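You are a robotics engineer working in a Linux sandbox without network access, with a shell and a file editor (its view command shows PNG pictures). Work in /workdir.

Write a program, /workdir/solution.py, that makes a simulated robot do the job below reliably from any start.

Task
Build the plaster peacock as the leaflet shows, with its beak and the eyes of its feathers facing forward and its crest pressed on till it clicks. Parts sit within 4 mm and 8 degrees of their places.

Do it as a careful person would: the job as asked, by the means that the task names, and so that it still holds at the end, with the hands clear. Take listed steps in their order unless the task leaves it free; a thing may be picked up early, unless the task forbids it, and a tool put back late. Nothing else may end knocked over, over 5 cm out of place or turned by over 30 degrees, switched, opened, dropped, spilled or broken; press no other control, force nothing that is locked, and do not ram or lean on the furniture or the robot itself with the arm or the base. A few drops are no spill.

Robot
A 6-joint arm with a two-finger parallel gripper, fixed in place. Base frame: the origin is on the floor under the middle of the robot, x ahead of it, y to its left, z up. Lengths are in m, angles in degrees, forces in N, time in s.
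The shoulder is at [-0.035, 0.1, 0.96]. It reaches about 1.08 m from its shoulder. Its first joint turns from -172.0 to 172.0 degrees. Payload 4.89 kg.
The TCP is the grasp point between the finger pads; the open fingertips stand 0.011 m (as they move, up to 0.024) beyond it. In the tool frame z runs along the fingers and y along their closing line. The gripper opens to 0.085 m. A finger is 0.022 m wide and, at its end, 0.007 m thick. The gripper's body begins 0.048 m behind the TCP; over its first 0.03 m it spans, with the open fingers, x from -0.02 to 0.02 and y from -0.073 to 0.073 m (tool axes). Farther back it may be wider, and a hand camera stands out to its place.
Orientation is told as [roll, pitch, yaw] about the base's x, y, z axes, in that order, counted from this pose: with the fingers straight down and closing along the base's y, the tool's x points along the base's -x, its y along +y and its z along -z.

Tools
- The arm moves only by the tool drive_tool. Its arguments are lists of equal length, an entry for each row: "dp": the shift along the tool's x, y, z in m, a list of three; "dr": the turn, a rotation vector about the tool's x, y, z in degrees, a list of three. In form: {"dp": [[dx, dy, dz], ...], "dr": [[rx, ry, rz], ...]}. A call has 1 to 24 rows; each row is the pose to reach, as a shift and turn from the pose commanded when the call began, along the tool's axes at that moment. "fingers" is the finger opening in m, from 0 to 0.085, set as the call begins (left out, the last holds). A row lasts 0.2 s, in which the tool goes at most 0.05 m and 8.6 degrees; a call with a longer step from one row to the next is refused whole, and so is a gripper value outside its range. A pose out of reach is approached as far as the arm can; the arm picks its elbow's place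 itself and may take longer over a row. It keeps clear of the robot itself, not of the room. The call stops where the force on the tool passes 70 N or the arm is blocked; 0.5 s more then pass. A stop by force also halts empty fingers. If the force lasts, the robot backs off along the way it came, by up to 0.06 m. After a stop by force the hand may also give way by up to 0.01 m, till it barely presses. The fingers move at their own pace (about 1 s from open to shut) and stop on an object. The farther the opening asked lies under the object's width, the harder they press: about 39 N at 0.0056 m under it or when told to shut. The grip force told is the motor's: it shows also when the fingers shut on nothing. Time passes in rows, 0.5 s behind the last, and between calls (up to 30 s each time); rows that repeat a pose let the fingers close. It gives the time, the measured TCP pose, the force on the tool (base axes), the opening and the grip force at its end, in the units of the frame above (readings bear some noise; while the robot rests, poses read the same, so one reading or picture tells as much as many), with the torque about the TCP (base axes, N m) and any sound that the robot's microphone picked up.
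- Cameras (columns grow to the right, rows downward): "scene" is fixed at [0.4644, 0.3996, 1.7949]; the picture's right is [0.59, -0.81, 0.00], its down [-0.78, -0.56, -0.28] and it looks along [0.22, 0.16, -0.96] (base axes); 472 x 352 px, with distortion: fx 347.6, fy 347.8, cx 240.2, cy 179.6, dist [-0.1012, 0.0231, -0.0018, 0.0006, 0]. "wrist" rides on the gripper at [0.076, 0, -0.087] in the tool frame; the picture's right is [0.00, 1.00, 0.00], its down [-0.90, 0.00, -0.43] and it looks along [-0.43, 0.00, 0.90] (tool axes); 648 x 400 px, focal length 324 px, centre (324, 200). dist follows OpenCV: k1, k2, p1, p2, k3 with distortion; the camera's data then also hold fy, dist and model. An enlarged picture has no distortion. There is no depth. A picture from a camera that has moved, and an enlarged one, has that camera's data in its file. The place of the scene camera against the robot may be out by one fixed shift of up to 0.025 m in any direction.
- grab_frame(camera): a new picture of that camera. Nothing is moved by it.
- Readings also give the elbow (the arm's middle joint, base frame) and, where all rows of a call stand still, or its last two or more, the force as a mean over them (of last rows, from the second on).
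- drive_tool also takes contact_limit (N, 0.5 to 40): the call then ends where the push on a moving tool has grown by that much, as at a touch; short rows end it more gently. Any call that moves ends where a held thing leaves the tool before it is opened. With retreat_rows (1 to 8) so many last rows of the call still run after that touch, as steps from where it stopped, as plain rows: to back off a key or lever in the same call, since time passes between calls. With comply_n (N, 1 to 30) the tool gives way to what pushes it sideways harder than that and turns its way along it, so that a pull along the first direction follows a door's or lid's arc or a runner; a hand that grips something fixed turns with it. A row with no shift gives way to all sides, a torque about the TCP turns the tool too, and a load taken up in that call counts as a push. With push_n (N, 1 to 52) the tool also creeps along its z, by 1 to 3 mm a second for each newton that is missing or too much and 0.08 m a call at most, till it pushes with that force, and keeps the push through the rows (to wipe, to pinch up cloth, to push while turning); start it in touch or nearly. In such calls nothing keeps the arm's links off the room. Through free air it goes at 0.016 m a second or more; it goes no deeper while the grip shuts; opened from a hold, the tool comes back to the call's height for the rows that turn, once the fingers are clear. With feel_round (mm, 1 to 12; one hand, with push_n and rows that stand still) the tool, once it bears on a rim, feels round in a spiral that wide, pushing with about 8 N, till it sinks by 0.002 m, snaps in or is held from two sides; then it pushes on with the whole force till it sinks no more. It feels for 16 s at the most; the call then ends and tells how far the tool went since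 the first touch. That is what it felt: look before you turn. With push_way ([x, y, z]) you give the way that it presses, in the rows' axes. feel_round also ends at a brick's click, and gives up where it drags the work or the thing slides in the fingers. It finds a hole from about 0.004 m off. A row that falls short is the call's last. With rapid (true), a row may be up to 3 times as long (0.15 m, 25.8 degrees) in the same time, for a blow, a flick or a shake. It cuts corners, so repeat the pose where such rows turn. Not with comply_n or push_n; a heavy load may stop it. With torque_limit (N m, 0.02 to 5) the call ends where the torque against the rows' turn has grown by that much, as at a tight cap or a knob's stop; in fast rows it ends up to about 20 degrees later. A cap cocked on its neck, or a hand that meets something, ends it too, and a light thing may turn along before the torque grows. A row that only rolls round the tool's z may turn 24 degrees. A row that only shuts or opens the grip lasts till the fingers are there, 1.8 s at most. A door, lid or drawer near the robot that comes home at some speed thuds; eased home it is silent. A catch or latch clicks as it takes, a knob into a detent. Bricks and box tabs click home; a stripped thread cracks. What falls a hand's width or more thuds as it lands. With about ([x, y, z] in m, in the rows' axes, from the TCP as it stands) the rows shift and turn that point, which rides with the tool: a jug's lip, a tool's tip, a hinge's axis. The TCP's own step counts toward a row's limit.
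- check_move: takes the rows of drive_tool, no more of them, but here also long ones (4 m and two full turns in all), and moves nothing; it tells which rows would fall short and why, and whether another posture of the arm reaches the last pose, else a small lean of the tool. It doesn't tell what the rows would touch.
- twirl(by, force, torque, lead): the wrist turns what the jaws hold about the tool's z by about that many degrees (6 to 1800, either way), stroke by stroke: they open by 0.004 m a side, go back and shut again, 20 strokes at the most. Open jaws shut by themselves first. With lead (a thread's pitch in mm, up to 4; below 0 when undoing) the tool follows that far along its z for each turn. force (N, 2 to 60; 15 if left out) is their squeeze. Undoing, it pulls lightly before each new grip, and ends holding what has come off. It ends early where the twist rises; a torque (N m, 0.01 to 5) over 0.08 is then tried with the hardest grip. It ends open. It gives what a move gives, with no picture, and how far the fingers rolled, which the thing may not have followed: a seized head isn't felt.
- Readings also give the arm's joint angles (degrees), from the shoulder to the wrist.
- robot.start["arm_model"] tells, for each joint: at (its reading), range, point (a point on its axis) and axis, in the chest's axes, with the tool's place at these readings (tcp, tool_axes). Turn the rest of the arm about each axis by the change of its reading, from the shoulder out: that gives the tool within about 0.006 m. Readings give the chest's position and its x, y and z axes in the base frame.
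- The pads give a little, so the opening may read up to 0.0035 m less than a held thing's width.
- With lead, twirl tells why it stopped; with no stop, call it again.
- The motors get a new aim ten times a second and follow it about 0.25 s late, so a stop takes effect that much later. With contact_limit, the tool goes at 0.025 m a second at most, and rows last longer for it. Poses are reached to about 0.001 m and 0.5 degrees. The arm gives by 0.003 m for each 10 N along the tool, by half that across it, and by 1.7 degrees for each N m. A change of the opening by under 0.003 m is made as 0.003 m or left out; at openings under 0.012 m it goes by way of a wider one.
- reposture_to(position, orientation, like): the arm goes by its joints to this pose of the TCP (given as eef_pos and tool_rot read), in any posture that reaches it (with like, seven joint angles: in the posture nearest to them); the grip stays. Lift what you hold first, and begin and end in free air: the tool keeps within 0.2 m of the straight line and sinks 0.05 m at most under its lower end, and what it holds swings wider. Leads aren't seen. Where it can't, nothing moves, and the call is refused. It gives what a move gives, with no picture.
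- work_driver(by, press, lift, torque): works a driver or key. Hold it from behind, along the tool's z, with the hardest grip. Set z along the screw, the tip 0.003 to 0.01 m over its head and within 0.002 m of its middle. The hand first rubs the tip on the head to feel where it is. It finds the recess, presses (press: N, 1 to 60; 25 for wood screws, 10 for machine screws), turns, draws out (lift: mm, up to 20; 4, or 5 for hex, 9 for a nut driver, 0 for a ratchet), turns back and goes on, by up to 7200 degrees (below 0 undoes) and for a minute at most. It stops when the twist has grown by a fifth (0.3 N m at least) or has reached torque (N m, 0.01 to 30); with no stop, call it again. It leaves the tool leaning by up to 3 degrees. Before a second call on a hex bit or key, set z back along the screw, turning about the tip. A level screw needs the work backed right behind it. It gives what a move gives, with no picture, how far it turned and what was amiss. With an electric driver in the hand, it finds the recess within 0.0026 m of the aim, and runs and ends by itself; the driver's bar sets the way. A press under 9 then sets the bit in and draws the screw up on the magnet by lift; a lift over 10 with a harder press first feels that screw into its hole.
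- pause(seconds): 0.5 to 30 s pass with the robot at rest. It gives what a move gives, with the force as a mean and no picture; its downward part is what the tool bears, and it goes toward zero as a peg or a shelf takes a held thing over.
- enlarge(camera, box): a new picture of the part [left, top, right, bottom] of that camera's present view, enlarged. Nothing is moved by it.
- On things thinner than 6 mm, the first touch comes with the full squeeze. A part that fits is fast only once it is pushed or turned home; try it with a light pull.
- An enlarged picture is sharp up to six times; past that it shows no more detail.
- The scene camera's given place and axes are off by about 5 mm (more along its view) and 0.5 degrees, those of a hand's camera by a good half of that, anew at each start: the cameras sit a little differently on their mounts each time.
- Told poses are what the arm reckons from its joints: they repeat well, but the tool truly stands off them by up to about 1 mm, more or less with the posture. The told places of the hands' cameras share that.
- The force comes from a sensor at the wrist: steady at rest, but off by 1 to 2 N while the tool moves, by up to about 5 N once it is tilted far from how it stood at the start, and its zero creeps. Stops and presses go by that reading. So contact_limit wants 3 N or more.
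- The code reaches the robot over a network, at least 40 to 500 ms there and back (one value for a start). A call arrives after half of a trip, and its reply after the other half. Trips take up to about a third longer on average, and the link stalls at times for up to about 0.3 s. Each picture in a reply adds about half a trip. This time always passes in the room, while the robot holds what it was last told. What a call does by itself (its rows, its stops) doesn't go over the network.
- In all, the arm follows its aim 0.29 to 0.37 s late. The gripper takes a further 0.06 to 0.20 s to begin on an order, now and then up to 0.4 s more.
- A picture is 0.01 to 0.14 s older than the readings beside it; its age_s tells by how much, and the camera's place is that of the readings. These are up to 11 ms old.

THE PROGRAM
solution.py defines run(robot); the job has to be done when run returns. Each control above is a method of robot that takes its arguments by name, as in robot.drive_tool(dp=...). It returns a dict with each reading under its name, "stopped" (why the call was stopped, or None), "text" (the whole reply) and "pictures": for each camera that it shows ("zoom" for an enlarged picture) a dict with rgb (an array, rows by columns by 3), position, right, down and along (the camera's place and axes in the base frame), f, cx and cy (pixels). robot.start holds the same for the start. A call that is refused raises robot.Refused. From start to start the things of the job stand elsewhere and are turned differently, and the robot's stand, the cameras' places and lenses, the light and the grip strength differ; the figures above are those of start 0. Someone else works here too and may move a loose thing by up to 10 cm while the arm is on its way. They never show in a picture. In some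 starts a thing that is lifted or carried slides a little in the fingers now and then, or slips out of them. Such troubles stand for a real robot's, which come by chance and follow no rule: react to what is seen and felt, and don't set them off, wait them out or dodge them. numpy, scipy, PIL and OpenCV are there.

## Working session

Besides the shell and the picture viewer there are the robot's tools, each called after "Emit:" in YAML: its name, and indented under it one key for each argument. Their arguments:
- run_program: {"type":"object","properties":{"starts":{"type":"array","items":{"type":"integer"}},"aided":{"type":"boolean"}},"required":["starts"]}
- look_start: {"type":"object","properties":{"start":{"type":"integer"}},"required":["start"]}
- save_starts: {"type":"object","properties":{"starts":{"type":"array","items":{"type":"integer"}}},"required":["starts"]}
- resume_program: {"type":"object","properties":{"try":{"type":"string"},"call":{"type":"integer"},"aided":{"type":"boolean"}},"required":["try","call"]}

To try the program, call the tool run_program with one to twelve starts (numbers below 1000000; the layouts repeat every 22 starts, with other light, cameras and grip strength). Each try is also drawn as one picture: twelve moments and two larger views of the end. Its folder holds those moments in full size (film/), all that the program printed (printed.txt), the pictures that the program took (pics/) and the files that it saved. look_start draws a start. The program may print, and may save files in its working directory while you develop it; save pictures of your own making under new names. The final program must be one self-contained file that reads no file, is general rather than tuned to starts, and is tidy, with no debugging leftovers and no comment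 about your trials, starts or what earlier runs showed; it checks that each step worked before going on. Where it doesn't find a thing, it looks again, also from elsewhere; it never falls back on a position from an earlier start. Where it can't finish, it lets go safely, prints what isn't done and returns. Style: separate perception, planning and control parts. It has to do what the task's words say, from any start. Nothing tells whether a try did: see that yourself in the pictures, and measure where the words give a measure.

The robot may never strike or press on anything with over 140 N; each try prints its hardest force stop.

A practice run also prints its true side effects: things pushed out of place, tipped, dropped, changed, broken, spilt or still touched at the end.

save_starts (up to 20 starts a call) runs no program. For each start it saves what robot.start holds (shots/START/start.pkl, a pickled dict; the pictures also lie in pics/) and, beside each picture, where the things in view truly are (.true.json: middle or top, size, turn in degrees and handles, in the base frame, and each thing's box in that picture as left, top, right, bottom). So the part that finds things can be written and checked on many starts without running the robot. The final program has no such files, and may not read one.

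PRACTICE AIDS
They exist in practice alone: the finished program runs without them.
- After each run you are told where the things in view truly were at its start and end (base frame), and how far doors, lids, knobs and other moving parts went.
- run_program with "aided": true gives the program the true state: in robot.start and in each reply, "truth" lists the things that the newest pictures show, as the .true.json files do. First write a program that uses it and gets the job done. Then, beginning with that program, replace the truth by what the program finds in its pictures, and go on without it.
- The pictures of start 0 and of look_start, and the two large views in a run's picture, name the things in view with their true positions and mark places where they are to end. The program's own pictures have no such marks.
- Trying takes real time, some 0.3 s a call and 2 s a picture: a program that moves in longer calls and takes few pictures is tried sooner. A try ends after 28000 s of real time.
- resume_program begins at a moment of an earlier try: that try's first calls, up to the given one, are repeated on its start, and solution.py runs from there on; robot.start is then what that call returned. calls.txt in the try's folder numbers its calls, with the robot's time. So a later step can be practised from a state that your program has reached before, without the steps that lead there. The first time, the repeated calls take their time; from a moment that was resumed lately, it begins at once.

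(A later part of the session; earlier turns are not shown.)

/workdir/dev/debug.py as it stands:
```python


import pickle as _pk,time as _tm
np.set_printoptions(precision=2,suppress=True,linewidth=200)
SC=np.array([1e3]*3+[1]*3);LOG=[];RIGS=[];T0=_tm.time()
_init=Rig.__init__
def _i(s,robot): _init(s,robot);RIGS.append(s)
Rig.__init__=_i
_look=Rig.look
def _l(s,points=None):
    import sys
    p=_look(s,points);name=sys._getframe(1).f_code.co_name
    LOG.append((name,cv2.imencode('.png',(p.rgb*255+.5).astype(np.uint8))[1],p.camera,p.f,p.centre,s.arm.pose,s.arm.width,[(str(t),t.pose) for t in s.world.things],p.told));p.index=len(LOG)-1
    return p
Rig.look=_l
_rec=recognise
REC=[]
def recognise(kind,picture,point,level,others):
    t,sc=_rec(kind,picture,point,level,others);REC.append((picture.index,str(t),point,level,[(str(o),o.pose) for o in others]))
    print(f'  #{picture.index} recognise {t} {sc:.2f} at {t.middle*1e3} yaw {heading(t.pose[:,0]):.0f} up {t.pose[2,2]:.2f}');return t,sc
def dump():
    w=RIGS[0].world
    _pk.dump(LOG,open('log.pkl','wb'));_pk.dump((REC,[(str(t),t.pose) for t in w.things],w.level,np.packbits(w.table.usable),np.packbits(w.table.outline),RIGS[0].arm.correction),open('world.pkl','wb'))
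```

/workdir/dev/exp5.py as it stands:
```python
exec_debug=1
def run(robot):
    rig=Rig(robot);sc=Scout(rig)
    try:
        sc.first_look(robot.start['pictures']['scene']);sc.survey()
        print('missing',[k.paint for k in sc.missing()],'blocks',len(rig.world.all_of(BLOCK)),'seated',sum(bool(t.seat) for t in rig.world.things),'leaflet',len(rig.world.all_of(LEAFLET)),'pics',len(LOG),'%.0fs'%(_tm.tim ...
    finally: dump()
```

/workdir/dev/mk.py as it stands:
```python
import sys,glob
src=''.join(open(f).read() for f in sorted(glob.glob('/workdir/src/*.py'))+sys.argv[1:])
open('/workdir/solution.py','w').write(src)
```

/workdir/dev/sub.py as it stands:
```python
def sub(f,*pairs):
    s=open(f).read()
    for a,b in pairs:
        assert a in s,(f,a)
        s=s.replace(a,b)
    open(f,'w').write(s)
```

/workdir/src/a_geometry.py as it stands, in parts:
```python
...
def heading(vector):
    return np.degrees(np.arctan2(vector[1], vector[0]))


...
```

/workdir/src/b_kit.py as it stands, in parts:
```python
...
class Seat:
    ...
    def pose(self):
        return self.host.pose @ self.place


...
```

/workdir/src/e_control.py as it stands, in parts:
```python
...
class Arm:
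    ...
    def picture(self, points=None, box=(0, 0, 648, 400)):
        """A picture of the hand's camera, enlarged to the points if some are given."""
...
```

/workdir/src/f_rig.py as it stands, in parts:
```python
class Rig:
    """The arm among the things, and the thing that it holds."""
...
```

Emit:
run_program:
  starts: [0,1,2,3]

```text
start 0: the program ran to its end; ended at 54 s after 35 calls; force stops 0; side effects: none; picture: runs/015_start0/film.png
truly, at the start (base frame, m): peacock plinth middle [0.581, 0.662, 0.788], turned -147.0 degrees; peacock body middle [0.485, 0.512, 0.761], turned -152.0 degrees; peacock neck middle [0.914, 0.384, 0.784], turned -160.0 degrees; green tail feather middle [0.363, 0.737, 0.81], turned -51.0 degrees; yellow tail feather middle [0.701, 0.405, 0.81], turned -47.0 degrees; pink tail feather middle [0.287, 0.83, 0.81], turned -51.0 degrees; purple tail feather middle [0.742, 0.361, 0.81], turned -47.0 degrees; pink tail feather middle [0.66, 0.449, 0.81], turned -47.0 degrees; yellow tail feather middle [0.401, 0.691, 0.81], turned -51.0 degrees; green tail feather middle [0.325, 0.784, 0.81], turned -51.0 degrees; peacock crest middle [0.749, 0.622, 0.749], turned 162.0 degrees; drying block middle [0.344, 0.761, 0.755], turned -51.0 degrees; drying block middle [0.681, 0.427, 0.755], turned -47.0 degrees
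truly, at the end (base frame, m): peacock plinth middle [0.581, 0.662, 0.788], turned -147.0 degrees; peacock body middle [0.485, 0.512, 0.761], turned -152.0 degrees; peacock neck middle [0.914, 0.384, 0.784], turned -160.0 degrees; green tail feather middle [0.363, 0.737, 0.81], turned -51.0 degrees; yellow tail feather middle [0.701, 0.405, 0.81], turned -47.0 degrees; pink tail feather middle [0.287, 0.83, 0.81], turned -51.0 degrees; purple tail feather middle [0.742, 0.361, 0.81], turned -47.0 degrees; pink tail feather middle [0.66, 0.449, 0.81], turned -47.0 degrees; yellow tail feather middle [0.401, 0.691, 0.81], turned -51.0 degrees; green tail feather middle [0.325, 0.784, 0.81], turned -51.0 degrees; peacock crest middle [0.749, 0.622, 0.749], turned 162.0 degrees
  #0 recognise plinth 0.88 at [587.35 662.5  784.62] yaw -148 up 1.00
  #9 recognise pink feather 0.86 at [662.66 450.38 809.98] yaw -47 up 1.00
  #10 recognise pink feather 0.90 at [286.17 831.88 809.99] yaw -49 up 1.00
  #11 recognise yellow feather 0.89 at [703.89 406.49 810.01] yaw -46 up 1.00
  #12 recognise yellow feather 0.91 at [401.39 692.64 809.92] yaw -51 up 1.00
  #13 recognise green feather 0.24 at [481.91 502.2  744.21] yaw 47 up 0.00
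  #14 recognise body 0.89 at [485.93 512.93 762.15] yaw -152 up 1.00
  #15 recognise crest 0.94 at [752.18 624.59 749.5 ] yaw 0 up 1.00
  #17 recognise purple feather 0.81 at [743.65 361.09 809.96] yaw -47 up 1.00
  #18 recognise green feather 0.78 at [323.98 784.34 809.85] yaw -51 up 1.00
  #19 recognise green feather 0.75 at [362.19 737.95 809.85] yaw -51 up 1.00
  #20 recognise neck 0.88 at [916.69 384.11 784.19] yaw -160 up 1.00
missing [] blocks 2 seated 7 leaflet 1 pics 22 60s

start 1: the program ran to its end; ended at 70 s after 38 calls; force stops 0; side effects: none; picture: runs/015_start1/film.png
truly, at the start (base frame, m): peacock plinth middle [0.538, 0.635, 0.788], turned 55.0 degrees; peacock body middle [0.273, 0.686, 0.761], turned -19.0 degrees; peacock neck middle [0.398, 0.479, 0.784], turned -66.0 degrees; green tail feather middle [0.376, 0.78, 0.81], turned -79.0 degrees; yellow tail feather middle [0.811, 0.419, 0.81], turned -38.0 degrees; pink tail feather middle [0.353, 0.898, 0.81], turned -79.0 degrees; purple tail feather middle [0.859, 0.382, 0.81], turned -38.0 degrees; pink tail feather middle [0.764, 0.457, 0.81], turned -38.0 degrees; yellow tail feather middle [0.387, 0.721, 0.81], turned -79.0 degrees; green tail feather middle [0.365, 0.839, 0.81], turned -79.0 degrees; peacock crest middle [0.558, 0.473, 0.749], turned 68.0 degrees; drying block middle [0.788, 0.438, 0.755], turned -38.0 degrees
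truly, at the end (base frame, m): peacock plinth middle [0.538, 0.635, 0.788], turned 55.0 degrees; peacock body middle [0.273, 0.686, 0.761], turned -19.0 degrees; peacock neck middle [0.398, 0.479, 0.784], turned -66.0 degrees; green tail feather middle [0.376, 0.78, 0.81], turned -79.0 degrees; yellow tail feather middle [0.811, 0.419, 0.81], turned -38.0 degrees; pink tail feather middle [0.353, 0.898, 0.81], turned -79.0 degrees; purple tail feather middle [0.859, 0.382, 0.81], turned -38.0 degrees; pink tail feather middle [0.764, 0.457, 0.81], turned -38.0 degrees; yellow tail feather middle [0.387, 0.721, 0.81], turned -79.0 degrees; green tail feather middle [0.365, 0.839, 0.81], turned -79.0 degrees; peacock crest middle [0.558, 0.473, 0.749], turned 68.0 degrees; drying block middle [0.37, 0.809, 0.755], turned -79.0 degrees; leaflet middle [0.698, 0.893, 0.873], turned -30.0 degrees; drying block middle [0.788, 0.438, 0.755], turned -38.0 degrees
  #0 recognise plinth 0.71 at [536.8  625.42 798.13] yaw 55 up 1.00
  #9 recognise pink feather 0.88 at [356.21 897.55 810.52] yaw -79 up 1.00
  #10 recognise pink feather 0.89 at [767.35 451.78 810.54] yaw -39 up 1.00
  #11 recognise yellow feather 0.90 at [388.52 719.43 810.58] yaw -79 up 1.00
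  #12 recognise green feather 0.74 at [366.99 838.3  810.44] yaw -79 up 1.00
  #13 recognise green feather 0.36 at [451.94 879.79 744.63] yaw -34 up 0.00
  #14 recognise body 0.89 at [273.07 683.37 763.33] yaw -19 up 1.00
  #15 recognise neck 0.87 at [399.   476.58 784.72] yaw -67 up 1.00
  #16 recognise crest 0.92 at [559.58 469.87 750.06] yaw 0 up 1.00
  #18 recognise purple feather 0.79 at [859.73 378.83 810.52] yaw -39 up 1.00
  #19 recognise yellow feather 0.90 at [812.3  416.29 810.59] yaw -38 up 1.00
  #20 recognise green feather 0.63 at [376.13 780.41 810.37] yaw -79 up 1.00
  #23 recognise green feather 0.79 at [374.8  780.63 810.46] yaw -79 up 1.00
missing [] blocks 2 seated 7 leaflet 1 pics 24 70s

start 2: the program ran to its end; ended at 66 s after 38 calls; force stops 0; side effects: none; picture: runs/015_start2/film.png
truly, at the start (base frame, m): peacock plinth middle [0.545, 0.68, 0.788], turned -55.0 degrees; peacock body middle [0.291, 0.667, 0.761], turned -163.0 degrees; peacock neck middle [0.629, 0.406, 0.784], turned -179.0 degrees; green tail feather middle [0.361, 0.855, 0.81], turned -66.0 degrees; yellow tail feather middle [0.75, 0.45, 0.81], turned -71.0 degrees; pink tail feather middle [0.312, 0.964, 0.81], turned -66.0 degrees; purple tail feather middle [0.77, 0.393, 0.81], turned -71.0 degrees; pink tail feather middle [0.731, 0.506, 0.81], turned -71.0 degrees; yellow tail feather middle [0.386, 0.8, 0.81], turned -66.0 degrees; green tail feather middle [0.337, 0.909, 0.81], turned -66.0 degrees; peacock crest middle [0.449, 0.543, 0.749], turned -47.0 degrees
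truly, at the end (base frame, m): peacock plinth middle [0.545, 0.68, 0.788], turned -55.0 degrees; peacock body middle [0.291, 0.667, 0.761], turned -163.0 degrees; peacock neck middle [0.629, 0.406, 0.784], turned -179.0 degrees; green tail feather middle [0.361, 0.855, 0.81], turned -66.0 degrees; yellow tail feather middle [0.75, 0.45, 0.81], turned -71.0 degrees; pink tail feather middle [0.312, 0.964, 0.81], turned -66.0 degrees; purple tail feather middle [0.77, 0.393, 0.81], turned -71.0 degrees; pink tail feather middle [0.731, 0.506, 0.81], turned -71.0 degrees; yellow tail feather middle [0.386, 0.8, 0.81], turned -66.0 degrees; green tail feather middle [0.337, 0.909, 0.81], turned -66.0 degrees; peacock crest middle [0.449, 0.543, 0.749], turned -47.0 degrees
  #0 recognise plinth 0.74 at [548.54 683.43 786.37] yaw -55 up 1.00
  #9 recognise pink feather 0.87 at [311.8  965.67 811.15] yaw -65 up 1.00
  #10 recognise pink feather 0.90 at [730.86 506.92 811.07] yaw -71 up 1.00
  #11 recognise yellow feather 0.87 at [750.24 450.03 811.09] yaw -71 up 1.00
  #12 recognise yellow feather 0.90 at [386.3  800.88 811.24] yaw -65 up 1.00
  #13 recognise green feather 0.78 at [336.6  910.81 811.07] yaw -65 up 1.00
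  #14 recognise body 0.34 at [663.36 397.22 762.79] yaw 77 up 1.00
  #15 recognise body 0.94 at [290.51 667.01 763.7 ] yaw -162 up 1.00
  #16 recognise neck 0.90 at [629.24 406.72 785.48] yaw -178 up 1.00
  #17 recognise crest 0.35 at [445.64 545.03 749.03] yaw 8 up 0.13
  #18 recognise crest 0.41 at [ 439.69 1335.23  749.09] yaw 148 up 0.12
  #19 recognise crest 0.56 at [449.48 543.51 750.74] yaw 0 up 1.00
  #21 recognise purple feather 0.87 at [770.55 393.55 811.18] yaw -71 up 1.00
  #22 recognise green feather 0.73 at [361.06 855.72 811.07] yaw -66 up 1.00
  #23 recognise crest 0.88 at [449.71 543.51 750.55] yaw -0 up 1.00
missing [] blocks 2 seated 7 leaflet 1 pics 25 72s

start 3: the program ran to its end; ended at 55 s after 35 calls; force stops 0; side effects: none; picture: runs/015_start3/film.png
truly, at the start (base frame, m): peacock plinth middle [0.46, 0.601, 0.788], turned -45.0 degrees; peacock body middle [0.435, 0.433, 0.761], turned -113.0 degrees; peacock neck middle [0.572, 0.376, 0.784], turned -83.0 degrees; green tail feather middle [0.353, 0.842, 0.81], turned -20.0 degrees; yellow tail feather middle [0.751, 0.474, 0.81], turned -37.0 degrees; pink tail feather middle [0.24, 0.884, 0.81], turned -20.0 degrees; purple tail feather middle [0.799, 0.438, 0.81], turned -37.0 degrees; pink tail feather middle [0.703, 0.51, 0.81], turned -37.0 degrees; yellow tail feather middle [0.409, 0.822, 0.81], turned -20.0 degrees; green tail feather middle [0.297, 0.863, 0.81], turned -20.0 degrees; peacock crest middle [0.54, 0.427, 0.749], turned -114.0 degrees
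truly, at the end (base frame, m): peacock plinth middle [0.46, 0.601, 0.788], turned -45.0 degrees; peacock body middle [0.435, 0.433, 0.761], turned -113.0 degrees; peacock neck middle [0.572, 0.376, 0.784], turned -83.0 degrees; green tail feather middle [0.353, 0.842, 0.81], turned -20.0 degrees; yellow tail feather middle [0.751, 0.474, 0.81], turned -37.0 degrees; pink tail feather middle [0.24, 0.884, 0.81], turned -20.0 degrees; purple tail feather middle [0.799, 0.438, 0.81], turned -37.0 degrees; pink tail feather middle [0.703, 0.51, 0.81], turned -37.0 degrees; yellow tail feather middle [0.409, 0.822, 0.81], turned -20.0 degrees; green tail feather middle [0.297, 0.863, 0.81], turned -20.0 degrees; peacock crest middle [0.54, 0.427, 0.749], turned -114.0 degrees
  #0 recognise plinth 0.79 at [463.21 607.73 781.45] yaw -45 up 1.00
  #9 recognise pink feather 0.91 at [241.54 885.12 810.72] yaw -21 up 1.00
  #10 recognise pink feather 0.88 at [705.03 509.37 810.66] yaw -38 up 1.00
  #11 recognise yellow feather 0.84 at [752.83 472.88 810.65] yaw -37 up 1.00
  #12 recognise yellow feather 0.89 at [411.37 822.84 810.59] yaw -21 up 1.00
  #13 recognise green feather 0.87 at [298.13 864.51 810.64] yaw -20 up 1.00
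  #14 recognise green feather 0.86 at [354.72 843.73 810.63] yaw -20 up 1.00
  #15 recognise body 0.36 at [610.96 368.75 762.08] yaw 69 up 1.00
  #16 recognise body 0.90 at [434.58 432.03 762.74] yaw -113 up 1.00
  #17 recognise neck 0.88 at [572.54 375.21 784.77] yaw -84 up 1.00
  #18 recognise crest 0.85 at [541.24 426.7  750.16] yaw 0 up 1.00
  #20 recognise purple feather 0.82 at [798.62 436.33 810.54] yaw -37 up 1.00
missing [] blocks 2 seated 7 leaflet 1 pics 22 61s
```

```bash
cd /workdir; python - <<'E'
exec(open('dev/sub.py').read())
sub('dev/debug.py',("    print(f'  #{picture.index} recognise {t} {sc:.2f} at {t.middle*1e3} yaw {heading(t.pose[:,0]):.0f} up {t.pose[2,2]:.2f}');return t,sc",
"    D(f'  #{picture.index} recognise {t} {sc:.2f} at {t.middle*1e3} yaw {heading(t.pose[:,0]):.0f} up {t.pose[2,2]:.2f}');return t,sc"),
("_init=Rig.__init__","def D(*a): print('%4.0f'%(_tm.time()-T0),*a,file=open('debug.txt','a'))\n_init=Rig.__init__"))
E
python dev/mk.py dev/debug.py dev/exp5.py; ls runs/015_start0
```

```text
calls.txt
film
film.png
log.pkl
pics
printed.txt
solution.py
world.pkl
```

Emit:
run_program:
  starts: [4,5,6,7,8,9,10,11,12]

```text
start 4: the program ran to its end; ended at 63 s after 35 calls; force stops 0; side effects: none; picture: runs/016_start4/film.png
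truly, at the start (base frame, m): peacock plinth middle [0.46, 0.598, 0.788], turned 43.0 degrees; peacock body middle [0.239, 0.748, 0.761], turned -91.0 degrees; peacock neck middle [0.435, 0.383, 0.784], turned 86.0 degrees; green tail feather middle [0.381, 0.79, 0.81], turned -54.0 degrees; yellow tail feather middle [0.663, 0.366, 0.81], turned -48.0 degrees; pink tail feather middle [0.311, 0.887, 0.81], turned -54.0 degrees; purple tail feather middle [0.703, 0.321, 0.81], turned -48.0 degrees; pink tail feather middle [0.623, 0.41, 0.81], turned -48.0 degrees; yellow tail feather middle [0.417, 0.742, 0.81], turned -54.0 degrees; green tail feather middle [0.346, 0.839, 0.81], turned -54.0 degrees; peacock crest middle [0.24, 0.609, 0.749], turned 65.0 degrees; drying block middle [0.643, 0.388, 0.755], turned -48.0 degrees
truly, at the end (base frame, m): peacock plinth middle [0.46, 0.598, 0.788], turned 43.0 degrees; peacock body middle [0.239, 0.748, 0.761], turned -91.0 degrees; peacock neck middle [0.435, 0.383, 0.784], turned 86.0 degrees; green tail feather middle [0.381, 0.79, 0.81], turned -54.0 degrees; yellow tail feather middle [0.663, 0.366, 0.81], turned -48.0 degrees; pink tail feather middle [0.311, 0.887, 0.81], turned -54.0 degrees; purple tail feather middle [0.703, 0.321, 0.81], turned -48.0 degrees; pink tail feather middle [0.623, 0.41, 0.81], turned -48.0 degrees; yellow tail feather middle [0.417, 0.742, 0.81], turned -54.0 degrees; green tail feather middle [0.346, 0.839, 0.81], turned -54.0 degrees; peacock crest middle [0.24, 0.609, 0.749], turned 65.0 degrees
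missing [] blocks 2 seated 7 leaflet 1 pics 22 80s

start 5: the program ran to its end; ended at 53 s after 35 calls; force stops 0; side effects: none; picture: runs/016_start5/film.png
truly, at the start (base frame, m): peacock plinth middle [0.542, 0.672, 0.788], turned -137.0 degrees; peacock body middle [0.307, 0.94, 0.761], turned -81.0 degrees; peacock neck middle [0.699, 0.357, 0.784], turned -35.0 degrees; green tail feather middle [0.288, 0.77, 0.81], turned -33.0 degrees; yellow tail feather middle [0.734, 0.466, 0.81], turned -47.0 degrees; pink tail feather middle [0.187, 0.835, 0.81], turned -33.0 degrees; purple tail feather middle [0.775, 0.422, 0.81], turned -47.0 degrees; pink tail feather middle [0.693, 0.509, 0.81], turned -47.0 degrees; yellow tail feather middle [0.339, 0.737, 0.81], turned -33.0 degrees; green tail feather middle [0.238, 0.802, 0.81], turned -33.0 degrees; peacock crest middle [0.574, 0.427, 0.749], turned -33.0 degrees
truly, at the end (base frame, m): peacock plinth middle [0.542, 0.672, 0.788], turned -137.0 degrees; peacock body middle [0.307, 0.94, 0.761], turned -81.0 degrees; peacock neck middle [0.699, 0.357, 0.784], turned -35.0 degrees; green tail feather middle [0.288, 0.77, 0.81], turned -33.0 degrees; yellow tail feather middle [0.734, 0.466, 0.81], turned -47.0 degrees; pink tail feather middle [0.187, 0.835, 0.81], turned -33.0 degrees; purple tail feather middle [0.775, 0.422, 0.81], turned -47.0 degrees; pink tail feather middle [0.693, 0.509, 0.81], turned -47.0 degrees; yellow tail feather middle [0.339, 0.737, 0.81], turned -33.0 degrees; green tail feather middle [0.238, 0.802, 0.81], turned -33.0 degrees; peacock crest middle [0.574, 0.427, 0.749], turned -33.0 degrees
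missing [] blocks 2 seated 7 leaflet 1 pics 22 66s

start 6: the program ran to its end; ended at 61 s after 41 calls; force stops 0; side effects: none; picture: runs/016_start6/film.png
truly, at the start (base frame, m): peacock plinth middle [0.479, 0.537, 0.788], turned -46.0 degrees; peacock body middle [0.247, 0.754, 0.761], turned -62.0 degrees; peacock neck middle [0.617, 0.444, 0.784], turned 26.0 degrees; green tail feather middle [0.532, 0.731, 0.81], turned -46.0 degrees; yellow tail feather middle [0.774, 0.511, 0.81], turned -59.0 degrees; pink tail feather middle [0.448, 0.817, 0.81], turned -46.0 degrees; purple tail feather middle [0.805, 0.46, 0.81], turned -59.0 degrees; pink tail feather middle [0.744, 0.563, 0.81], turned -59.0 degrees; yellow tail feather middle [0.574, 0.688, 0.81], turned -46.0 degrees; green tail feather middle [0.49, 0.774, 0.81], turned -46.0 degrees; peacock crest middle [0.839, 0.307, 0.749], turned 90.0 degrees
truly, at the end (base frame, m): peacock plinth middle [0.479, 0.537, 0.788], turned -46.0 degrees; peacock body middle [0.247, 0.754, 0.761], turned -62.0 degrees; peacock neck middle [0.617, 0.444, 0.784], turned 26.0 degrees; green tail feather middle [0.532, 0.731, 0.81], turned -46.0 degrees; yellow tail feather middle [0.774, 0.511, 0.81], turned -59.0 degrees; pink tail feather middle [0.448, 0.817, 0.81], turned -46.0 degrees; purple tail feather middle [0.805, 0.46, 0.81], turned -59.0 degrees; pink tail feather middle [0.744, 0.563, 0.81], turned -59.0 degrees; yellow tail feather middle [0.574, 0.688, 0.81], turned -46.0 degrees; green tail feather middle [0.49, 0.774, 0.81], turned -46.0 degrees; peacock crest middle [0.839, 0.307, 0.749], turned 90.0 degrees; drying block middle [0.511, 0.753, 0.755],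 turned -46.0 degrees; drying block middle [0.759, 0.537, 0.755], turned -59.0 degrees; leaflet middle [0.752, 0.825, 0.873], turned -50.0 degrees
missing [] blocks 2 seated 7 leaflet 1 pics 27 82s

start 7: the program ran to its end; ended at 56 s after 40 calls; force stops 0; side effects: none; picture: runs/016_start7/film.png
truly, at the start (base frame, m): peacock plinth middle [0.635, 0.64, 0.788], turned -45.0 degrees; peacock body middle [0.502, 0.576, 0.761], turned 36.0 degrees; peacock neck middle [0.582, 0.797, 0.784], turned 75.0 degrees; green tail feather middle [0.42, 0.812, 0.81], turned -45.0 degrees; yellow tail feather middle [0.787, 0.405, 0.81], turned -39.0 degrees; pink tail feather middle [0.336, 0.897, 0.81], turned -45.0 degrees; purple tail feather middle [0.834, 0.368, 0.81], turned -39.0 degrees; pink tail feather middle [0.74, 0.443, 0.81], turned -39.0 degrees; yellow tail feather middle [0.462, 0.769, 0.81], turned -45.0 degrees; green tail feather middle [0.378, 0.855, 0.81], turned -45.0 degrees; peacock crest middle [0.6, 0.499, 0.749], turned -144.0 degrees
truly, at the end (base frame, m): peacock plinth middle [0.635, 0.64, 0.788], turned -45.0 degrees; peacock body middle [0.502, 0.576, 0.761], turned 36.0 degrees; peacock neck middle [0.582, 0.797, 0.784], turned 75.0 degrees; green tail feather middle [0.42, 0.812, 0.81], turned -45.0 degrees; yellow tail feather middle [0.787, 0.405, 0.81], turned -39.0 degrees; pink tail feather middle [0.336, 0.897, 0.81], turned -45.0 degrees; purple tail feather middle [0.834, 0.368, 0.81], turned -39.0 degrees; pink tail feather middle [0.74, 0.443, 0.81], turned -39.0 degrees; yellow tail feather middle [0.462, 0.769, 0.81], turned -45.0 degrees; green tail feather middle [0.378,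 0.855, 0.81], turned -45.0 degrees; peacock crest middle [0.6, 0.499, 0.749], turned -144.0 degrees
missing [] blocks 2 seated 7 leaflet 1 pics 26 72s

start 8: the program ran to its end; ended at 54 s after 35 calls; force stops 0; side effects: none; picture: runs/016_start8/film.png
truly, at the start (base frame, m): peacock plinth middle [0.569, 0.575, 0.788], turned -54.0 degrees; peacock body middle [0.467, 0.478, 0.761], turned -139.0 degrees; peacock neck middle [0.801, 0.482, 0.749], turned 149.0 degrees; green tail feather middle [0.39, 0.739, 0.81], turned -50.0 degrees; yellow tail feather middle [0.788, 0.374, 0.81], turned -38.0 degrees; pink tail feather middle [0.312, 0.83, 0.81], turned -50.0 degrees; purple tail feather middle [0.836, 0.337, 0.81], turned -38.0 degrees; pink tail feather middle [0.741, 0.411, 0.81], turned -38.0 degrees; yellow tail feather middle [0.429, 0.693, 0.81], turned -50.0 degrees; green tail feather middle [0.351, 0.784, 0.81], turned -50.0 degrees; peacock crest middle [0.741, 0.266, 0.749], turned -104.0 degrees; drying block middle [0.765, 0.392, 0.755], turned -38.0 degrees; drying block middle [0.37, 0.761, 0.755], turned -50.0 degrees
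truly, at the end (base frame, m): peacock plinth middle [0.569, 0.575, 0.788], turned -54.0 degrees; peacock body middle [0.467, 0.478, 0.761], turned -139.0 degrees; peacock neck middle [0.801, 0.482, 0.749], turned 149.0 degrees; green tail feather middle [0.39, 0.739, 0.81], turned -50.0 degrees; yellow tail feather middle [0.788, 0.374, 0.81], turned -38.0 degrees; pink tail feather middle [0.312, 0.83, 0.81], turned -50.0 degrees; purple tail feather middle [0.836, 0.337, 0.81], turned -38.0 degrees; pink tail feather middle [0.741, 0.411, 0.81], turned -38.0 degrees; yellow tail feather middle [0.429, 0.693, 0.81], turned -50.0 degrees; green tail feather middle [0.351, 0.784, 0.81], turned -50.0 degrees; peacock crest middle [0.741, 0.266, 0.749], turned -104.0 degrees
missing [] blocks 2 seated 7 leaflet 1 pics 22 74s

start 9: the program ran to its end; ended at 55 s after 36 calls; force stops 0; side effects: none; picture: runs/016_start9/film.png
truly, at the start (base frame, m): peacock plinth middle [0.521, 0.653, 0.788], turned -139.0 degrees; peacock body middle [0.43, 0.895, 0.761], turned -95.0 degrees; peacock neck middle [0.458, 0.488, 0.784], turned -100.0 degrees; green tail feather middle [0.317, 0.742, 0.81], turned -21.0 degrees; yellow tail feather middle [0.774, 0.508, 0.81], turned -17.0 degrees; pink tail feather middle [0.204, 0.784, 0.81], turned -21.0 degrees; purple tail feather middle [0.831, 0.49, 0.81], turned -17.0 degrees; pink tail feather middle [0.717, 0.527, 0.81], turned -17.0 degrees; yellow tail feather middle [0.373, 0.721, 0.81], turned -21.0 degrees; green tail feather middle [0.26, 0.763, 0.81], turned -21.0 degrees; peacock crest middle [0.518, 0.427, 0.749], turned -168.0 degrees; drying block middle [0.746, 0.518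, 0.755], turned -17.0 degrees
truly, at the end (base frame, m): peacock plinth middle [0.521, 0.653, 0.788], turned -139.0 degrees; peacock body middle [0.43, 0.895, 0.761], turned -95.0 degrees; peacock neck middle [0.458, 0.488, 0.784], turned -100.0 degrees; green tail feather middle [0.317, 0.742, 0.81], turned -21.0 degrees; yellow tail feather middle [0.774, 0.508, 0.81], turned -17.0 degrees; pink tail feather middle [0.204, 0.784, 0.81], turned -21.0 degrees; purple tail feather middle [0.831, 0.49, 0.81], turned -17.0 degrees; pink tail feather middle [0.717, 0.527, 0.81], turned -17.0 degrees; yellow tail feather middle [0.373, 0.721, 0.81], turned -21.0 degrees; green tail feather middle [0.26, 0.763, 0.81], turned -21.0 degrees; peacock crest middle [0.518, 0.427, 0.749], turned -168.0 degrees
missing [] blocks 2 seated 7 leaflet 1 pics 23 72s

start 10: the program ran to its end; ended at 53 s after 35 calls; force stops 0; side effects: none; picture: runs/016_start10/film.png
truly, at the start (base frame, m): peacock plinth middle [0.532, 0.596, 0.788], turned -137.0 degrees; peacock body middle [0.416, 0.444, 0.761], turned -35.0 degrees; peacock neck middle [0.83, 0.335, 0.784], turned -78.0 degrees; green tail feather middle [0.353, 0.704, 0.81], turned -30.0 degrees; yellow tail feather middle [0.632, 0.338, 0.81], turned -54.0 degrees; pink tail feather middle [0.249, 0.765, 0.81], turned -30.0 degrees; purple tail feather middle [0.668, 0.29, 0.81], turned -54.0 degrees; pink tail feather middle [0.597, 0.387, 0.81], turned -54.0 degrees; yellow tail feather middle [0.404, 0.673, 0.81], turned -30.0 degrees; green tail feather middle [0.301, 0.734, 0.81], turned -30.0 degrees; peacock crest middle [0.656, 0.444, 0.749], turned -21.0 degrees; drying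 block middle [0.615, 0.363, 0.755], turned -54.0 degrees
truly, at the end (base frame, m): peacock plinth middle [0.532, 0.596, 0.788], turned -137.0 degrees; peacock body middle [0.416, 0.444, 0.761], turned -35.0 degrees; peacock neck middle [0.83, 0.335, 0.784], turned -78.0 degrees; green tail feather middle [0.353, 0.704, 0.81], turned -30.0 degrees; yellow tail feather middle [0.632, 0.338, 0.81], turned -54.0 degrees; pink tail feather middle [0.249, 0.765, 0.81], turned -30.0 degrees; purple tail feather middle [0.668, 0.29, 0.81], turned -54.0 degrees; pink tail feather middle [0.597, 0.387, 0.81], turned -54.0 degrees; yellow tail feather middle [0.404, 0.673, 0.81], turned -30.0 degrees; green tail feather middle [0.301, 0.734, 0.81], turned -30.0 degrees; peacock crest middle [0.656, 0.444, 0.749], turned -21.0 degrees
missing [] blocks 2 seated 7 leaflet 1 pics 22 74s

start 11: the program ran to its end; ended at 64 s after 34 calls; force stops 0; side effects: none; picture: runs/016_start11/film.png
truly, at the start (base frame, m): peacock plinth middle [0.491, 0.521, 0.788], turned 52.0 degrees; peacock body middle [0.678, 0.594, 0.761], turned -100.0 degrees; peacock neck middle [0.803, 0.444, 0.784], turned -161.0 degrees; green tail feather middle [0.363, 0.739, 0.81], turned -28.0 degrees; yellow tail feather middle [0.729, 0.323, 0.81], turned -42.0 degrees; pink tail feather middle [0.257, 0.795, 0.81], turned -28.0 degrees; purple tail feather middle [0.773, 0.283, 0.81], turned -42.0 degrees; pink tail feather middle [0.684, 0.363, 0.81], turned -42.0 degrees; yellow tail feather middle [0.416, 0.712, 0.81], turned -28.0 degrees; green tail feather middle [0.31, 0.767, 0.81], turned -28.0 degrees; peacock crest middle [0.587, 0.433, 0.749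], turned -129.0 degrees; drying block middle [0.706, 0.343, 0.755], turned -42.0 degrees
truly, at the end (base frame, m): peacock plinth middle [0.491, 0.521, 0.788], turned 52.0 degrees; peacock body middle [0.678, 0.594, 0.761], turned -100.0 degrees; peacock neck middle [0.803, 0.444, 0.784], turned -161.0 degrees; green tail feather middle [0.363, 0.739, 0.81], turned -28.0 degrees; yellow tail feather middle [0.729, 0.323, 0.81], turned -42.0 degrees; pink tail feather middle [0.257, 0.795, 0.81], turned -28.0 degrees; purple tail feather middle [0.773, 0.283, 0.81], turned -42.0 degrees; pink tail feather middle [0.684, 0.363, 0.81], turned -42.0 degrees; yellow tail feather middle [0.416, 0.712, 0.81], turned -28.0 degrees; green tail feather middle [0.31, 0.767, 0.81], turned -28.0 degrees; peacock crest middle [0.587, 0.433, 0.749], turned -129.0 degrees
missing [] blocks 2 seated 7 leaflet 1 pics 21 77s

start 12: the program ran to its end; ended at 53 s after 36 calls; force stops 0; side effects: none; picture: runs/016_start12/film.png
truly, at the start (base frame, m): peacock plinth middle [0.543, 0.687, 0.788], turned 12.0 degrees; peacock body middle [0.45, 0.893, 0.761], turned 28.0 degrees; peacock neck middle [0.817, 0.494, 0.784], turned -109.0 degrees; green tail feather middle [0.3, 0.828, 0.81], turned -24.0 degrees; yellow tail feather middle [0.742, 0.455, 0.81], turned -46.0 degrees; pink tail feather middle [0.191, 0.878, 0.81], turned -24.0 degrees; purple tail feather middle [0.784, 0.412, 0.81], turned -46.0 degrees; pink tail feather middle [0.7, 0.498, 0.81], turned -46.0 degrees; yellow tail feather middle [0.355, 0.803, 0.81], turned -24.0 degrees; green tail feather middle [0.246, 0.853, 0.81], turned -24.0 degrees; peacock crest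 middle [0.443, 0.549, 0.749], turned -1.0 degrees
truly, at the end (base frame, m): peacock plinth middle [0.543, 0.687, 0.788], turned 12.0 degrees; peacock body middle [0.45, 0.893, 0.761], turned 28.0 degrees; peacock neck middle [0.817, 0.494, 0.784], turned -109.0 degrees; green tail feather middle [0.3, 0.828, 0.81], turned -24.0 degrees; yellow tail feather middle [0.742, 0.455, 0.81], turned -46.0 degrees; pink tail feather middle [0.191, 0.878, 0.81], turned -24.0 degrees; purple tail feather middle [0.784, 0.412, 0.81], turned -46.0 degrees; pink tail feather middle [0.7, 0.498, 0.81], turned -46.0 degrees; yellow tail feather middle [0.355, 0.803, 0.81], turned -24.0 degrees; green tail feather middle [0.246, 0.853, 0.81], turned -24.0 degrees; peacock crest middle [0.443, 0.549, 0.749], turned -1.0 degrees
missing [] blocks 2 seated 7 leaflet 1 pics 23 66s
```

Emit:
run_program:
  starts: [13,14,15,16,17,18,19,20,21]

```text
start 13: the program ran to its end; ended at 76 s after 37 calls; force stops 0; side effects: none; picture: runs/017_start13/film.png
truly, at the start (base frame, m): peacock plinth middle [0.504, 0.593, 0.788], turned 53.0 degrees; peacock body middle [0.245, 0.672, 0.761], turned 18.0 degrees; peacock neck middle [0.75, 0.269, 0.784], turned -110.0 degrees; green tail feather middle [0.328, 0.76, 0.81], turned -66.0 degrees; yellow tail feather middle [0.672, 0.394, 0.81], turned -21.0 degrees; pink tail feather middle [0.279, 0.87, 0.81], turned -66.0 degrees; purple tail feather middle [0.728, 0.373, 0.81], turned -21.0 degrees; pink tail feather middle [0.616, 0.416, 0.81], turned -21.0 degrees; yellow tail feather middle [0.352, 0.705, 0.81], turned -66.0 degrees; green tail feather middle [0.304, 0.815, 0.81], turned -66.0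 degrees; peacock crest middle [0.902, 0.508, 0.749], turned 162.0 degrees
truly, at the end (base frame, m): peacock plinth middle [0.504, 0.593, 0.788], turned 53.0 degrees; peacock body middle [0.245, 0.672, 0.761], turned 18.0 degrees; peacock neck middle [0.75, 0.269, 0.784], turned -110.0 degrees; green tail feather middle [0.328, 0.76, 0.81], turned -66.0 degrees; yellow tail feather middle [0.672, 0.394, 0.81], turned -21.0 degrees; pink tail feather middle [0.279, 0.87, 0.81], turned -66.0 degrees; purple tail feather middle [0.728, 0.373, 0.81], turned -21.0 degrees; pink tail feather middle [0.616, 0.416, 0.81], turned -21.0 degrees; yellow tail feather middle [0.352, 0.705, 0.81], turned -66.0 degrees; green tail feather middle [0.304, 0.815, 0.81], turned -66.0 degrees; peacock crest middle [0.902, 0.508, 0.749], turned 162.0 degrees
missing [] blocks 2 seated 7 leaflet 1 pics 23 78s

start 14: the program ran to its end; ended at 56 s after 35 calls; force stops 0; side effects: none; picture: runs/017_start14/film.png
truly, at the start (base frame, m): peacock plinth middle [0.531, 0.759, 0.788], turned -43.0 degrees; peacock body middle [0.39, 0.696, 0.761], turned 78.0 degrees; peacock neck middle [0.718, 0.476, 0.784], turned -110.0 degrees; green tail feather middle [0.291, 0.848, 0.81], turned -30.0 degrees; yellow tail feather middle [0.78, 0.547, 0.81], turned -49.0 degrees; pink tail feather middle [0.187, 0.907, 0.81], turned -30.0 degrees; purple tail feather middle [0.82, 0.502, 0.81], turned -49.0 degrees; pink tail feather middle [0.74, 0.592, 0.81], turned -49.0 degrees; yellow tail feather middle [0.343, 0.818, 0.81], turned -30.0 degrees; green tail feather middle [0.239, 0.877, 0.81], turned -30.0 degrees; peacock crest middle [0.652, 0.683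, 0.749], turned -8.0 degrees
truly, at the end (base frame, m): peacock plinth middle [0.531, 0.759, 0.788], turned -43.0 degrees; peacock body middle [0.39, 0.696, 0.761], turned 78.0 degrees; peacock neck middle [0.718, 0.476, 0.784], turned -110.0 degrees; green tail feather middle [0.291, 0.848, 0.81], turned -30.0 degrees; yellow tail feather middle [0.78, 0.547, 0.81], turned -49.0 degrees; pink tail feather middle [0.187, 0.907, 0.81], turned -30.0 degrees; purple tail feather middle [0.82, 0.502, 0.81], turned -49.0 degrees; pink tail feather middle [0.74, 0.592, 0.81], turned -49.0 degrees; yellow tail feather middle [0.343, 0.818, 0.81], turned -30.0 degrees; green tail feather middle [0.239, 0.877, 0.81], turned -30.0 degrees; peacock crest middle [0.652, 0.683, 0.749], turned -8.0 degrees
missing [] blocks 2 seated 7 leaflet 1 pics 22 64s

start 15: the program ran to its end; ended at 79 s after 53 calls; force stops 0; side effects: none; picture: runs/017_start15/film.png
truly, at the start (base frame, m): peacock plinth middle [0.519, 0.585, 0.788], turned 70.0 degrees; peacock body middle [0.612, 0.397, 0.761], turned -13.0 degrees; peacock neck middle [0.562, 0.32, 0.784], turned -84.0 degrees; green tail feather middle [0.277, 0.698, 0.81], turned -78.0 degrees; yellow tail feather middle [0.754, 0.416, 0.81], turned -40.0 degrees; pink tail feather middle [0.252, 0.815, 0.81], turned -78.0 degrees; purple tail feather middle [0.8, 0.377, 0.81], turned -40.0 degrees; pink tail feather middle [0.707, 0.454, 0.81], turned -40.0 degrees; yellow tail feather middle [0.29, 0.639, 0.81], turned -78.0 degrees; green tail feather middle [0.264, 0.756, 0.81], turned -78.0 degrees; peacock crest middle [0.632, 0.265, 0.749], turned -85.0 degrees
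truly, at the end (base frame, m): peacock plinth middle [0.519, 0.585, 0.788], turned 70.0 degrees; peacock body middle [0.612, 0.397, 0.761], turned -13.0 degrees; peacock neck middle [0.562, 0.32, 0.784], turned -84.0 degrees; green tail feather middle [0.277, 0.698, 0.81], turned -78.0 degrees; yellow tail feather middle [0.754, 0.416, 0.81], turned -40.0 degrees; pink tail feather middle [0.252, 0.815, 0.81], turned -78.0 degrees; purple tail feather middle [0.8, 0.377, 0.81], turned -40.0 degrees; pink tail feather middle [0.707, 0.454, 0.81], turned -40.0 degrees; yellow tail feather middle [0.29, 0.639, 0.81], turned -78.0 degrees; green tail feather middle [0.264, 0.756, 0.81], turned -78.0 degrees; peacock crest middle [0.632, 0.265, 0.749], turned -85.0 degrees; drying block middle [0.271, 0.727, 0.755], turned -78.0 degrees
missing [] blocks 1 seated 3 leaflet 1 pics 34 102s

start 16: the program ran to its end; ended at 61 s after 34 calls; force stops 0; side effects: none; picture: runs/017_start16/film.png
truly, at the start (base frame, m): peacock plinth middle [0.541, 0.62, 0.788], turned 55.0 degrees; peacock body middle [0.253, 0.725, 0.761], turned -165.0 degrees; peacock neck middle [0.828, 0.454, 0.784], turned 36.0 degrees; green tail feather middle [0.373, 0.788, 0.81], turned -32.0 degrees; yellow tail feather middle [0.761, 0.374, 0.81], turned -28.0 degrees; pink tail feather middle [0.271, 0.851, 0.81], turned -32.0 degrees; purple tail feather middle [0.815, 0.346, 0.81], turned -28.0 degrees; pink tail feather middle [0.708, 0.402, 0.81], turned -28.0 degrees; yellow tail feather middle [0.424, 0.757, 0.81], turned -32.0 degrees; green tail feather middle [0.322, 0.82, 0.81], turned -32.0 degrees; peacock crest middle [0.511, 0.413, 0.749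], turned -75.0 degrees
truly, at the end (base frame, m): peacock plinth middle [0.541, 0.62, 0.788], turned 55.0 degrees; peacock body middle [0.253, 0.725, 0.761], turned -165.0 degrees; peacock neck middle [0.828, 0.454, 0.784], turned 36.0 degrees; green tail feather middle [0.373, 0.788, 0.81], turned -32.0 degrees; yellow tail feather middle [0.761, 0.374, 0.81], turned -28.0 degrees; pink tail feather middle [0.271, 0.851, 0.81], turned -32.0 degrees; purple tail feather middle [0.815, 0.346, 0.81], turned -28.0 degrees; pink tail feather middle [0.708, 0.402, 0.81], turned -28.0 degrees; yellow tail feather middle [0.424, 0.757, 0.81], turned -32.0 degrees; green tail feather middle [0.322, 0.82, 0.81], turned -32.0 degrees; peacock crest middle [0.511, 0.413, 0.749], turned -75.0 degrees
missing [] blocks 2 seated 7 leaflet 1 pics 21 66s

start 17: the program ran to its end; ended at 63 s after 48 calls; force stops 0; side effects: none; picture: runs/017_start17/film.png
truly, at the start (base frame, m): peacock plinth middle [0.555, 0.551, 0.788], turned 33.0 degrees; peacock body middle [0.285, 0.698, 0.761], turned 30.0 degrees; peacock neck middle [0.75, 0.522, 0.784], turned -69.0 degrees; green tail feather middle [0.406, 0.788, 0.81], turned -49.0 degrees; yellow tail feather middle [0.737, 0.344, 0.81], turned -64.0 degrees; pink tail feather middle [0.328, 0.879, 0.81], turned -49.0 degrees; purple tail feather middle [0.763, 0.29, 0.81], turned -64.0 degrees; pink tail feather middle [0.711, 0.398, 0.81], turned -64.0 degrees; yellow tail feather middle [0.445, 0.743, 0.81], turned -49.0 degrees; green tail feather middle [0.367, 0.834, 0.81], turned -49.0 degrees; peacock crest middle [0.622, 0.317, 0.749], turned 168.0 degrees
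truly, at the end (base frame, m): peacock plinth middle [0.555, 0.551, 0.788], turned 33.0 degrees; peacock body middle [0.285, 0.698, 0.761], turned 30.0 degrees; peacock neck middle [0.75, 0.522, 0.784], turned -69.0 degrees; green tail feather middle [0.406, 0.788, 0.81], turned -49.0 degrees; yellow tail feather middle [0.737, 0.344, 0.81], turned -64.0 degrees; pink tail feather middle [0.328, 0.879, 0.81], turned -49.0 degrees; purple tail feather middle [0.763, 0.29, 0.81], turned -64.0 degrees; pink tail feather middle [0.711, 0.398, 0.81], turned -64.0 degrees; yellow tail feather middle [0.445, 0.743, 0.81], turned -49.0 degrees; green tail feather middle [0.367, 0.834, 0.81], turned -49.0 degrees; peacock crest middle [0.622, 0.317, 0.749], turned 168.0 degrees; drying block middle [0.386, 0.811, 0.755], turned -49.0 degrees
missing [] blocks 2 seated 7 leaflet 1 pics 33 83s

start 18: the program ran to its end; ended at 53 s after 36 calls; force stops 0; side effects: none; picture: runs/017_start18/film.png
truly, at the start (base frame, m): peacock plinth middle [0.564, 0.685, 0.788], turned -44.0 degrees; peacock body middle [0.378, 0.625, 0.761], turned 76.0 degrees; peacock neck middle [0.497, 0.538, 0.784], turned -110.0 degrees; green tail feather middle [0.332, 0.794, 0.81], turned -44.0 degrees; yellow tail feather middle [0.802, 0.537, 0.81], turned -14.0 degrees; pink tail feather middle [0.246, 0.878, 0.81], turned -44.0 degrees; purple tail feather middle [0.86, 0.522, 0.81], turned -14.0 degrees; pink tail feather middle [0.743, 0.552, 0.81], turned -14.0 degrees; yellow tail feather middle [0.375, 0.752, 0.81], turned -44.0 degrees; green tail feather middle [0.289, 0.836, 0.81], turned -44.0 degrees; peacock crest middle [0.588, 0.416, 0.749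], turned -18.0 degrees
truly, at the end (base frame, m): peacock plinth middle [0.564, 0.685, 0.788], turned -44.0 degrees; peacock body middle [0.378, 0.625, 0.761], turned 76.0 degrees; peacock neck middle [0.497, 0.538, 0.784], turned -110.0 degrees; green tail feather middle [0.332, 0.794, 0.81], turned -44.0 degrees; yellow tail feather middle [0.802, 0.537, 0.81], turned -14.0 degrees; pink tail feather middle [0.246, 0.878, 0.81], turned -44.0 degrees; purple tail feather middle [0.86, 0.522, 0.81], turned -14.0 degrees; pink tail feather middle [0.743, 0.552, 0.81], turned -14.0 degrees; yellow tail feather middle [0.375, 0.752, 0.81], turned -44.0 degrees; green tail feather middle [0.289, 0.836, 0.81], turned -44.0 degrees; peacock crest middle [0.588, 0.416, 0.749], turned -18.0 degrees
missing [] blocks 2 seated 7 leaflet 1 pics 23 61s

start 19: the program ran to its end; ended at 64 s after 36 calls; force stops 0; side effects: none; picture: runs/017_start19/film.png
truly, at the start (base frame, m): peacock plinth middle [0.619, 0.511, 0.788], turned -127.0 degrees; peacock body middle [0.507, 0.368, 0.761], turned 3.0 degrees; peacock neck middle [0.393, 0.427, 0.784], turned 3.0 degrees; green tail feather middle [0.392, 0.713, 0.81], turned -62.0 degrees; yellow tail feather middle [0.735, 0.233, 0.81], turned -35.0 degrees; pink tail feather middle [0.335, 0.818, 0.81], turned -62.0 degrees; purple tail feather middle [0.785, 0.199, 0.81], turned -35.0 degrees; pink tail feather middle [0.686, 0.268, 0.81], turned -35.0 degrees; yellow tail feather middle [0.42, 0.66, 0.81], turned -62.0 degrees; green tail feather middle [0.363, 0.765, 0.81], turned -62.0 degrees; peacock crest middle [0.785, 0.51, 0.749], turned -41.0 degrees; drying block middle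 [0.711, 0.25, 0.755], turned -35.0 degrees
truly, at the end (base frame, m): peacock plinth middle [0.619, 0.511, 0.788], turned -127.0 degrees; peacock body middle [0.507, 0.368, 0.761], turned 3.0 degrees; peacock neck middle [0.393, 0.427, 0.784], turned 3.0 degrees; green tail feather middle [0.392, 0.713, 0.81], turned -62.0 degrees; yellow tail feather middle [0.735, 0.233, 0.81], turned -35.0 degrees; pink tail feather middle [0.335, 0.818, 0.81], turned -62.0 degrees; purple tail feather middle [0.785, 0.199, 0.81], turned -35.0 degrees; pink tail feather middle [0.686, 0.268, 0.81], turned -35.0 degrees; yellow tail feather middle [0.42, 0.66, 0.81], turned -62.0 degrees; green tail feather middle [0.363, 0.765, 0.81], turned -62.0 degrees; peacock crest middle [0.785, 0.51, 0.749], turned -41.0 degrees
missing [] blocks 2 seated 7 leaflet 1 pics 23 71s

start 20: the program ran to its end; ended at 57 s after 35 calls; force stops 0; side effects: none; picture: runs/017_start20/film.png
truly, at the start (base frame, m): peacock plinth middle [0.54, 0.655, 0.788], turned 52.0 degrees; peacock body middle [0.507, 0.849, 0.761], turned -171.0 degrees; peacock neck middle [0.505, 0.48, 0.784], turned -160.0 degrees; green tail feather middle [0.346, 0.827, 0.81], turned -26.0 degrees; yellow tail feather middle [0.761, 0.462, 0.81], turned -45.0 degrees; pink tail feather middle [0.238, 0.88, 0.81], turned -26.0 degrees; purple tail feather middle [0.803, 0.42, 0.81], turned -45.0 degrees; pink tail feather middle [0.718, 0.504, 0.81], turned -45.0 degrees; yellow tail feather middle [0.4, 0.801, 0.81], turned -26.0 degrees; green tail feather middle [0.292, 0.853, 0.81], turned -26.0 degrees; peacock crest middle [0.715, 0.37, 0.749], turned 147.0 degrees
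truly, at the end (base frame, m): peacock plinth middle [0.54, 0.655, 0.788], turned 52.0 degrees; peacock body middle [0.507, 0.849, 0.761], turned -171.0 degrees; peacock neck middle [0.505, 0.48, 0.784], turned -160.0 degrees; green tail feather middle [0.346, 0.827, 0.81], turned -26.0 degrees; yellow tail feather middle [0.761, 0.462, 0.81], turned -45.0 degrees; pink tail feather middle [0.238, 0.88, 0.81], turned -26.0 degrees; purple tail feather middle [0.803, 0.42, 0.81], turned -45.0 degrees; pink tail feather middle [0.718, 0.504, 0.81], turned -45.0 degrees; yellow tail feather middle [0.4, 0.801, 0.81], turned -26.0 degrees; green tail feather middle [0.292, 0.853, 0.81], turned -26.0 degrees; peacock crest middle [0.715, 0.37, 0.749], turned 147.0 degrees
missing [] blocks 2 seated 7 leaflet 1 pics 22 65s

start 21: the program ran to its end; ended at 62 s after 34 calls; force stops 0; side effects: none; picture: runs/017_start21/film.png
truly, at the start (base frame, m): peacock plinth middle [0.454, 0.628, 0.788], turned -149.0 degrees; peacock body middle [0.169, 0.762, 0.761], turned -98.0 degrees; peacock neck middle [0.75, 0.268, 0.784], turned -50.0 degrees; green tail feather middle [0.307, 0.835, 0.81], turned -32.0 degrees; yellow tail feather middle [0.717, 0.498, 0.81], turned -32.0 degrees; pink tail feather middle [0.205, 0.898, 0.81], turned -32.0 degrees; purple tail feather middle [0.768, 0.467, 0.81], turned -32.0 degrees; pink tail feather middle [0.666, 0.53, 0.81], turned -32.0 degrees; yellow tail feather middle [0.358, 0.803, 0.81], turned -32.0 degrees; green tail feather middle [0.256, 0.866, 0.81], turned -32.0 degrees; peacock crest middle [0.511, 0.398, 0.749], turned 0.0 degrees; drying block middle [0.282, 0.851, 0.755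], turned -32.0 degrees
truly, at the end (base frame, m): peacock plinth middle [0.454, 0.628, 0.788], turned -149.0 degrees; peacock body middle [0.169, 0.762, 0.761], turned -98.0 degrees; peacock neck middle [0.75, 0.268, 0.784], turned -50.0 degrees; green tail feather middle [0.307, 0.835, 0.81], turned -32.0 degrees; yellow tail feather middle [0.717, 0.498, 0.81], turned -32.0 degrees; pink tail feather middle [0.205, 0.898, 0.81], turned -32.0 degrees; purple tail feather middle [0.768, 0.467, 0.81], turned -32.0 degrees; pink tail feather middle [0.666, 0.53, 0.81], turned -32.0 degrees; yellow tail feather middle [0.358, 0.803, 0.81], turned -32.0 degrees; green tail feather middle [0.256, 0.866, 0.81], turned -32.0 degrees; peacock crest middle [0.511, 0.398, 0.749], turned 0.0 degrees
missing [] blocks 2 seated 7 leaflet 1 pics 21 66s
```

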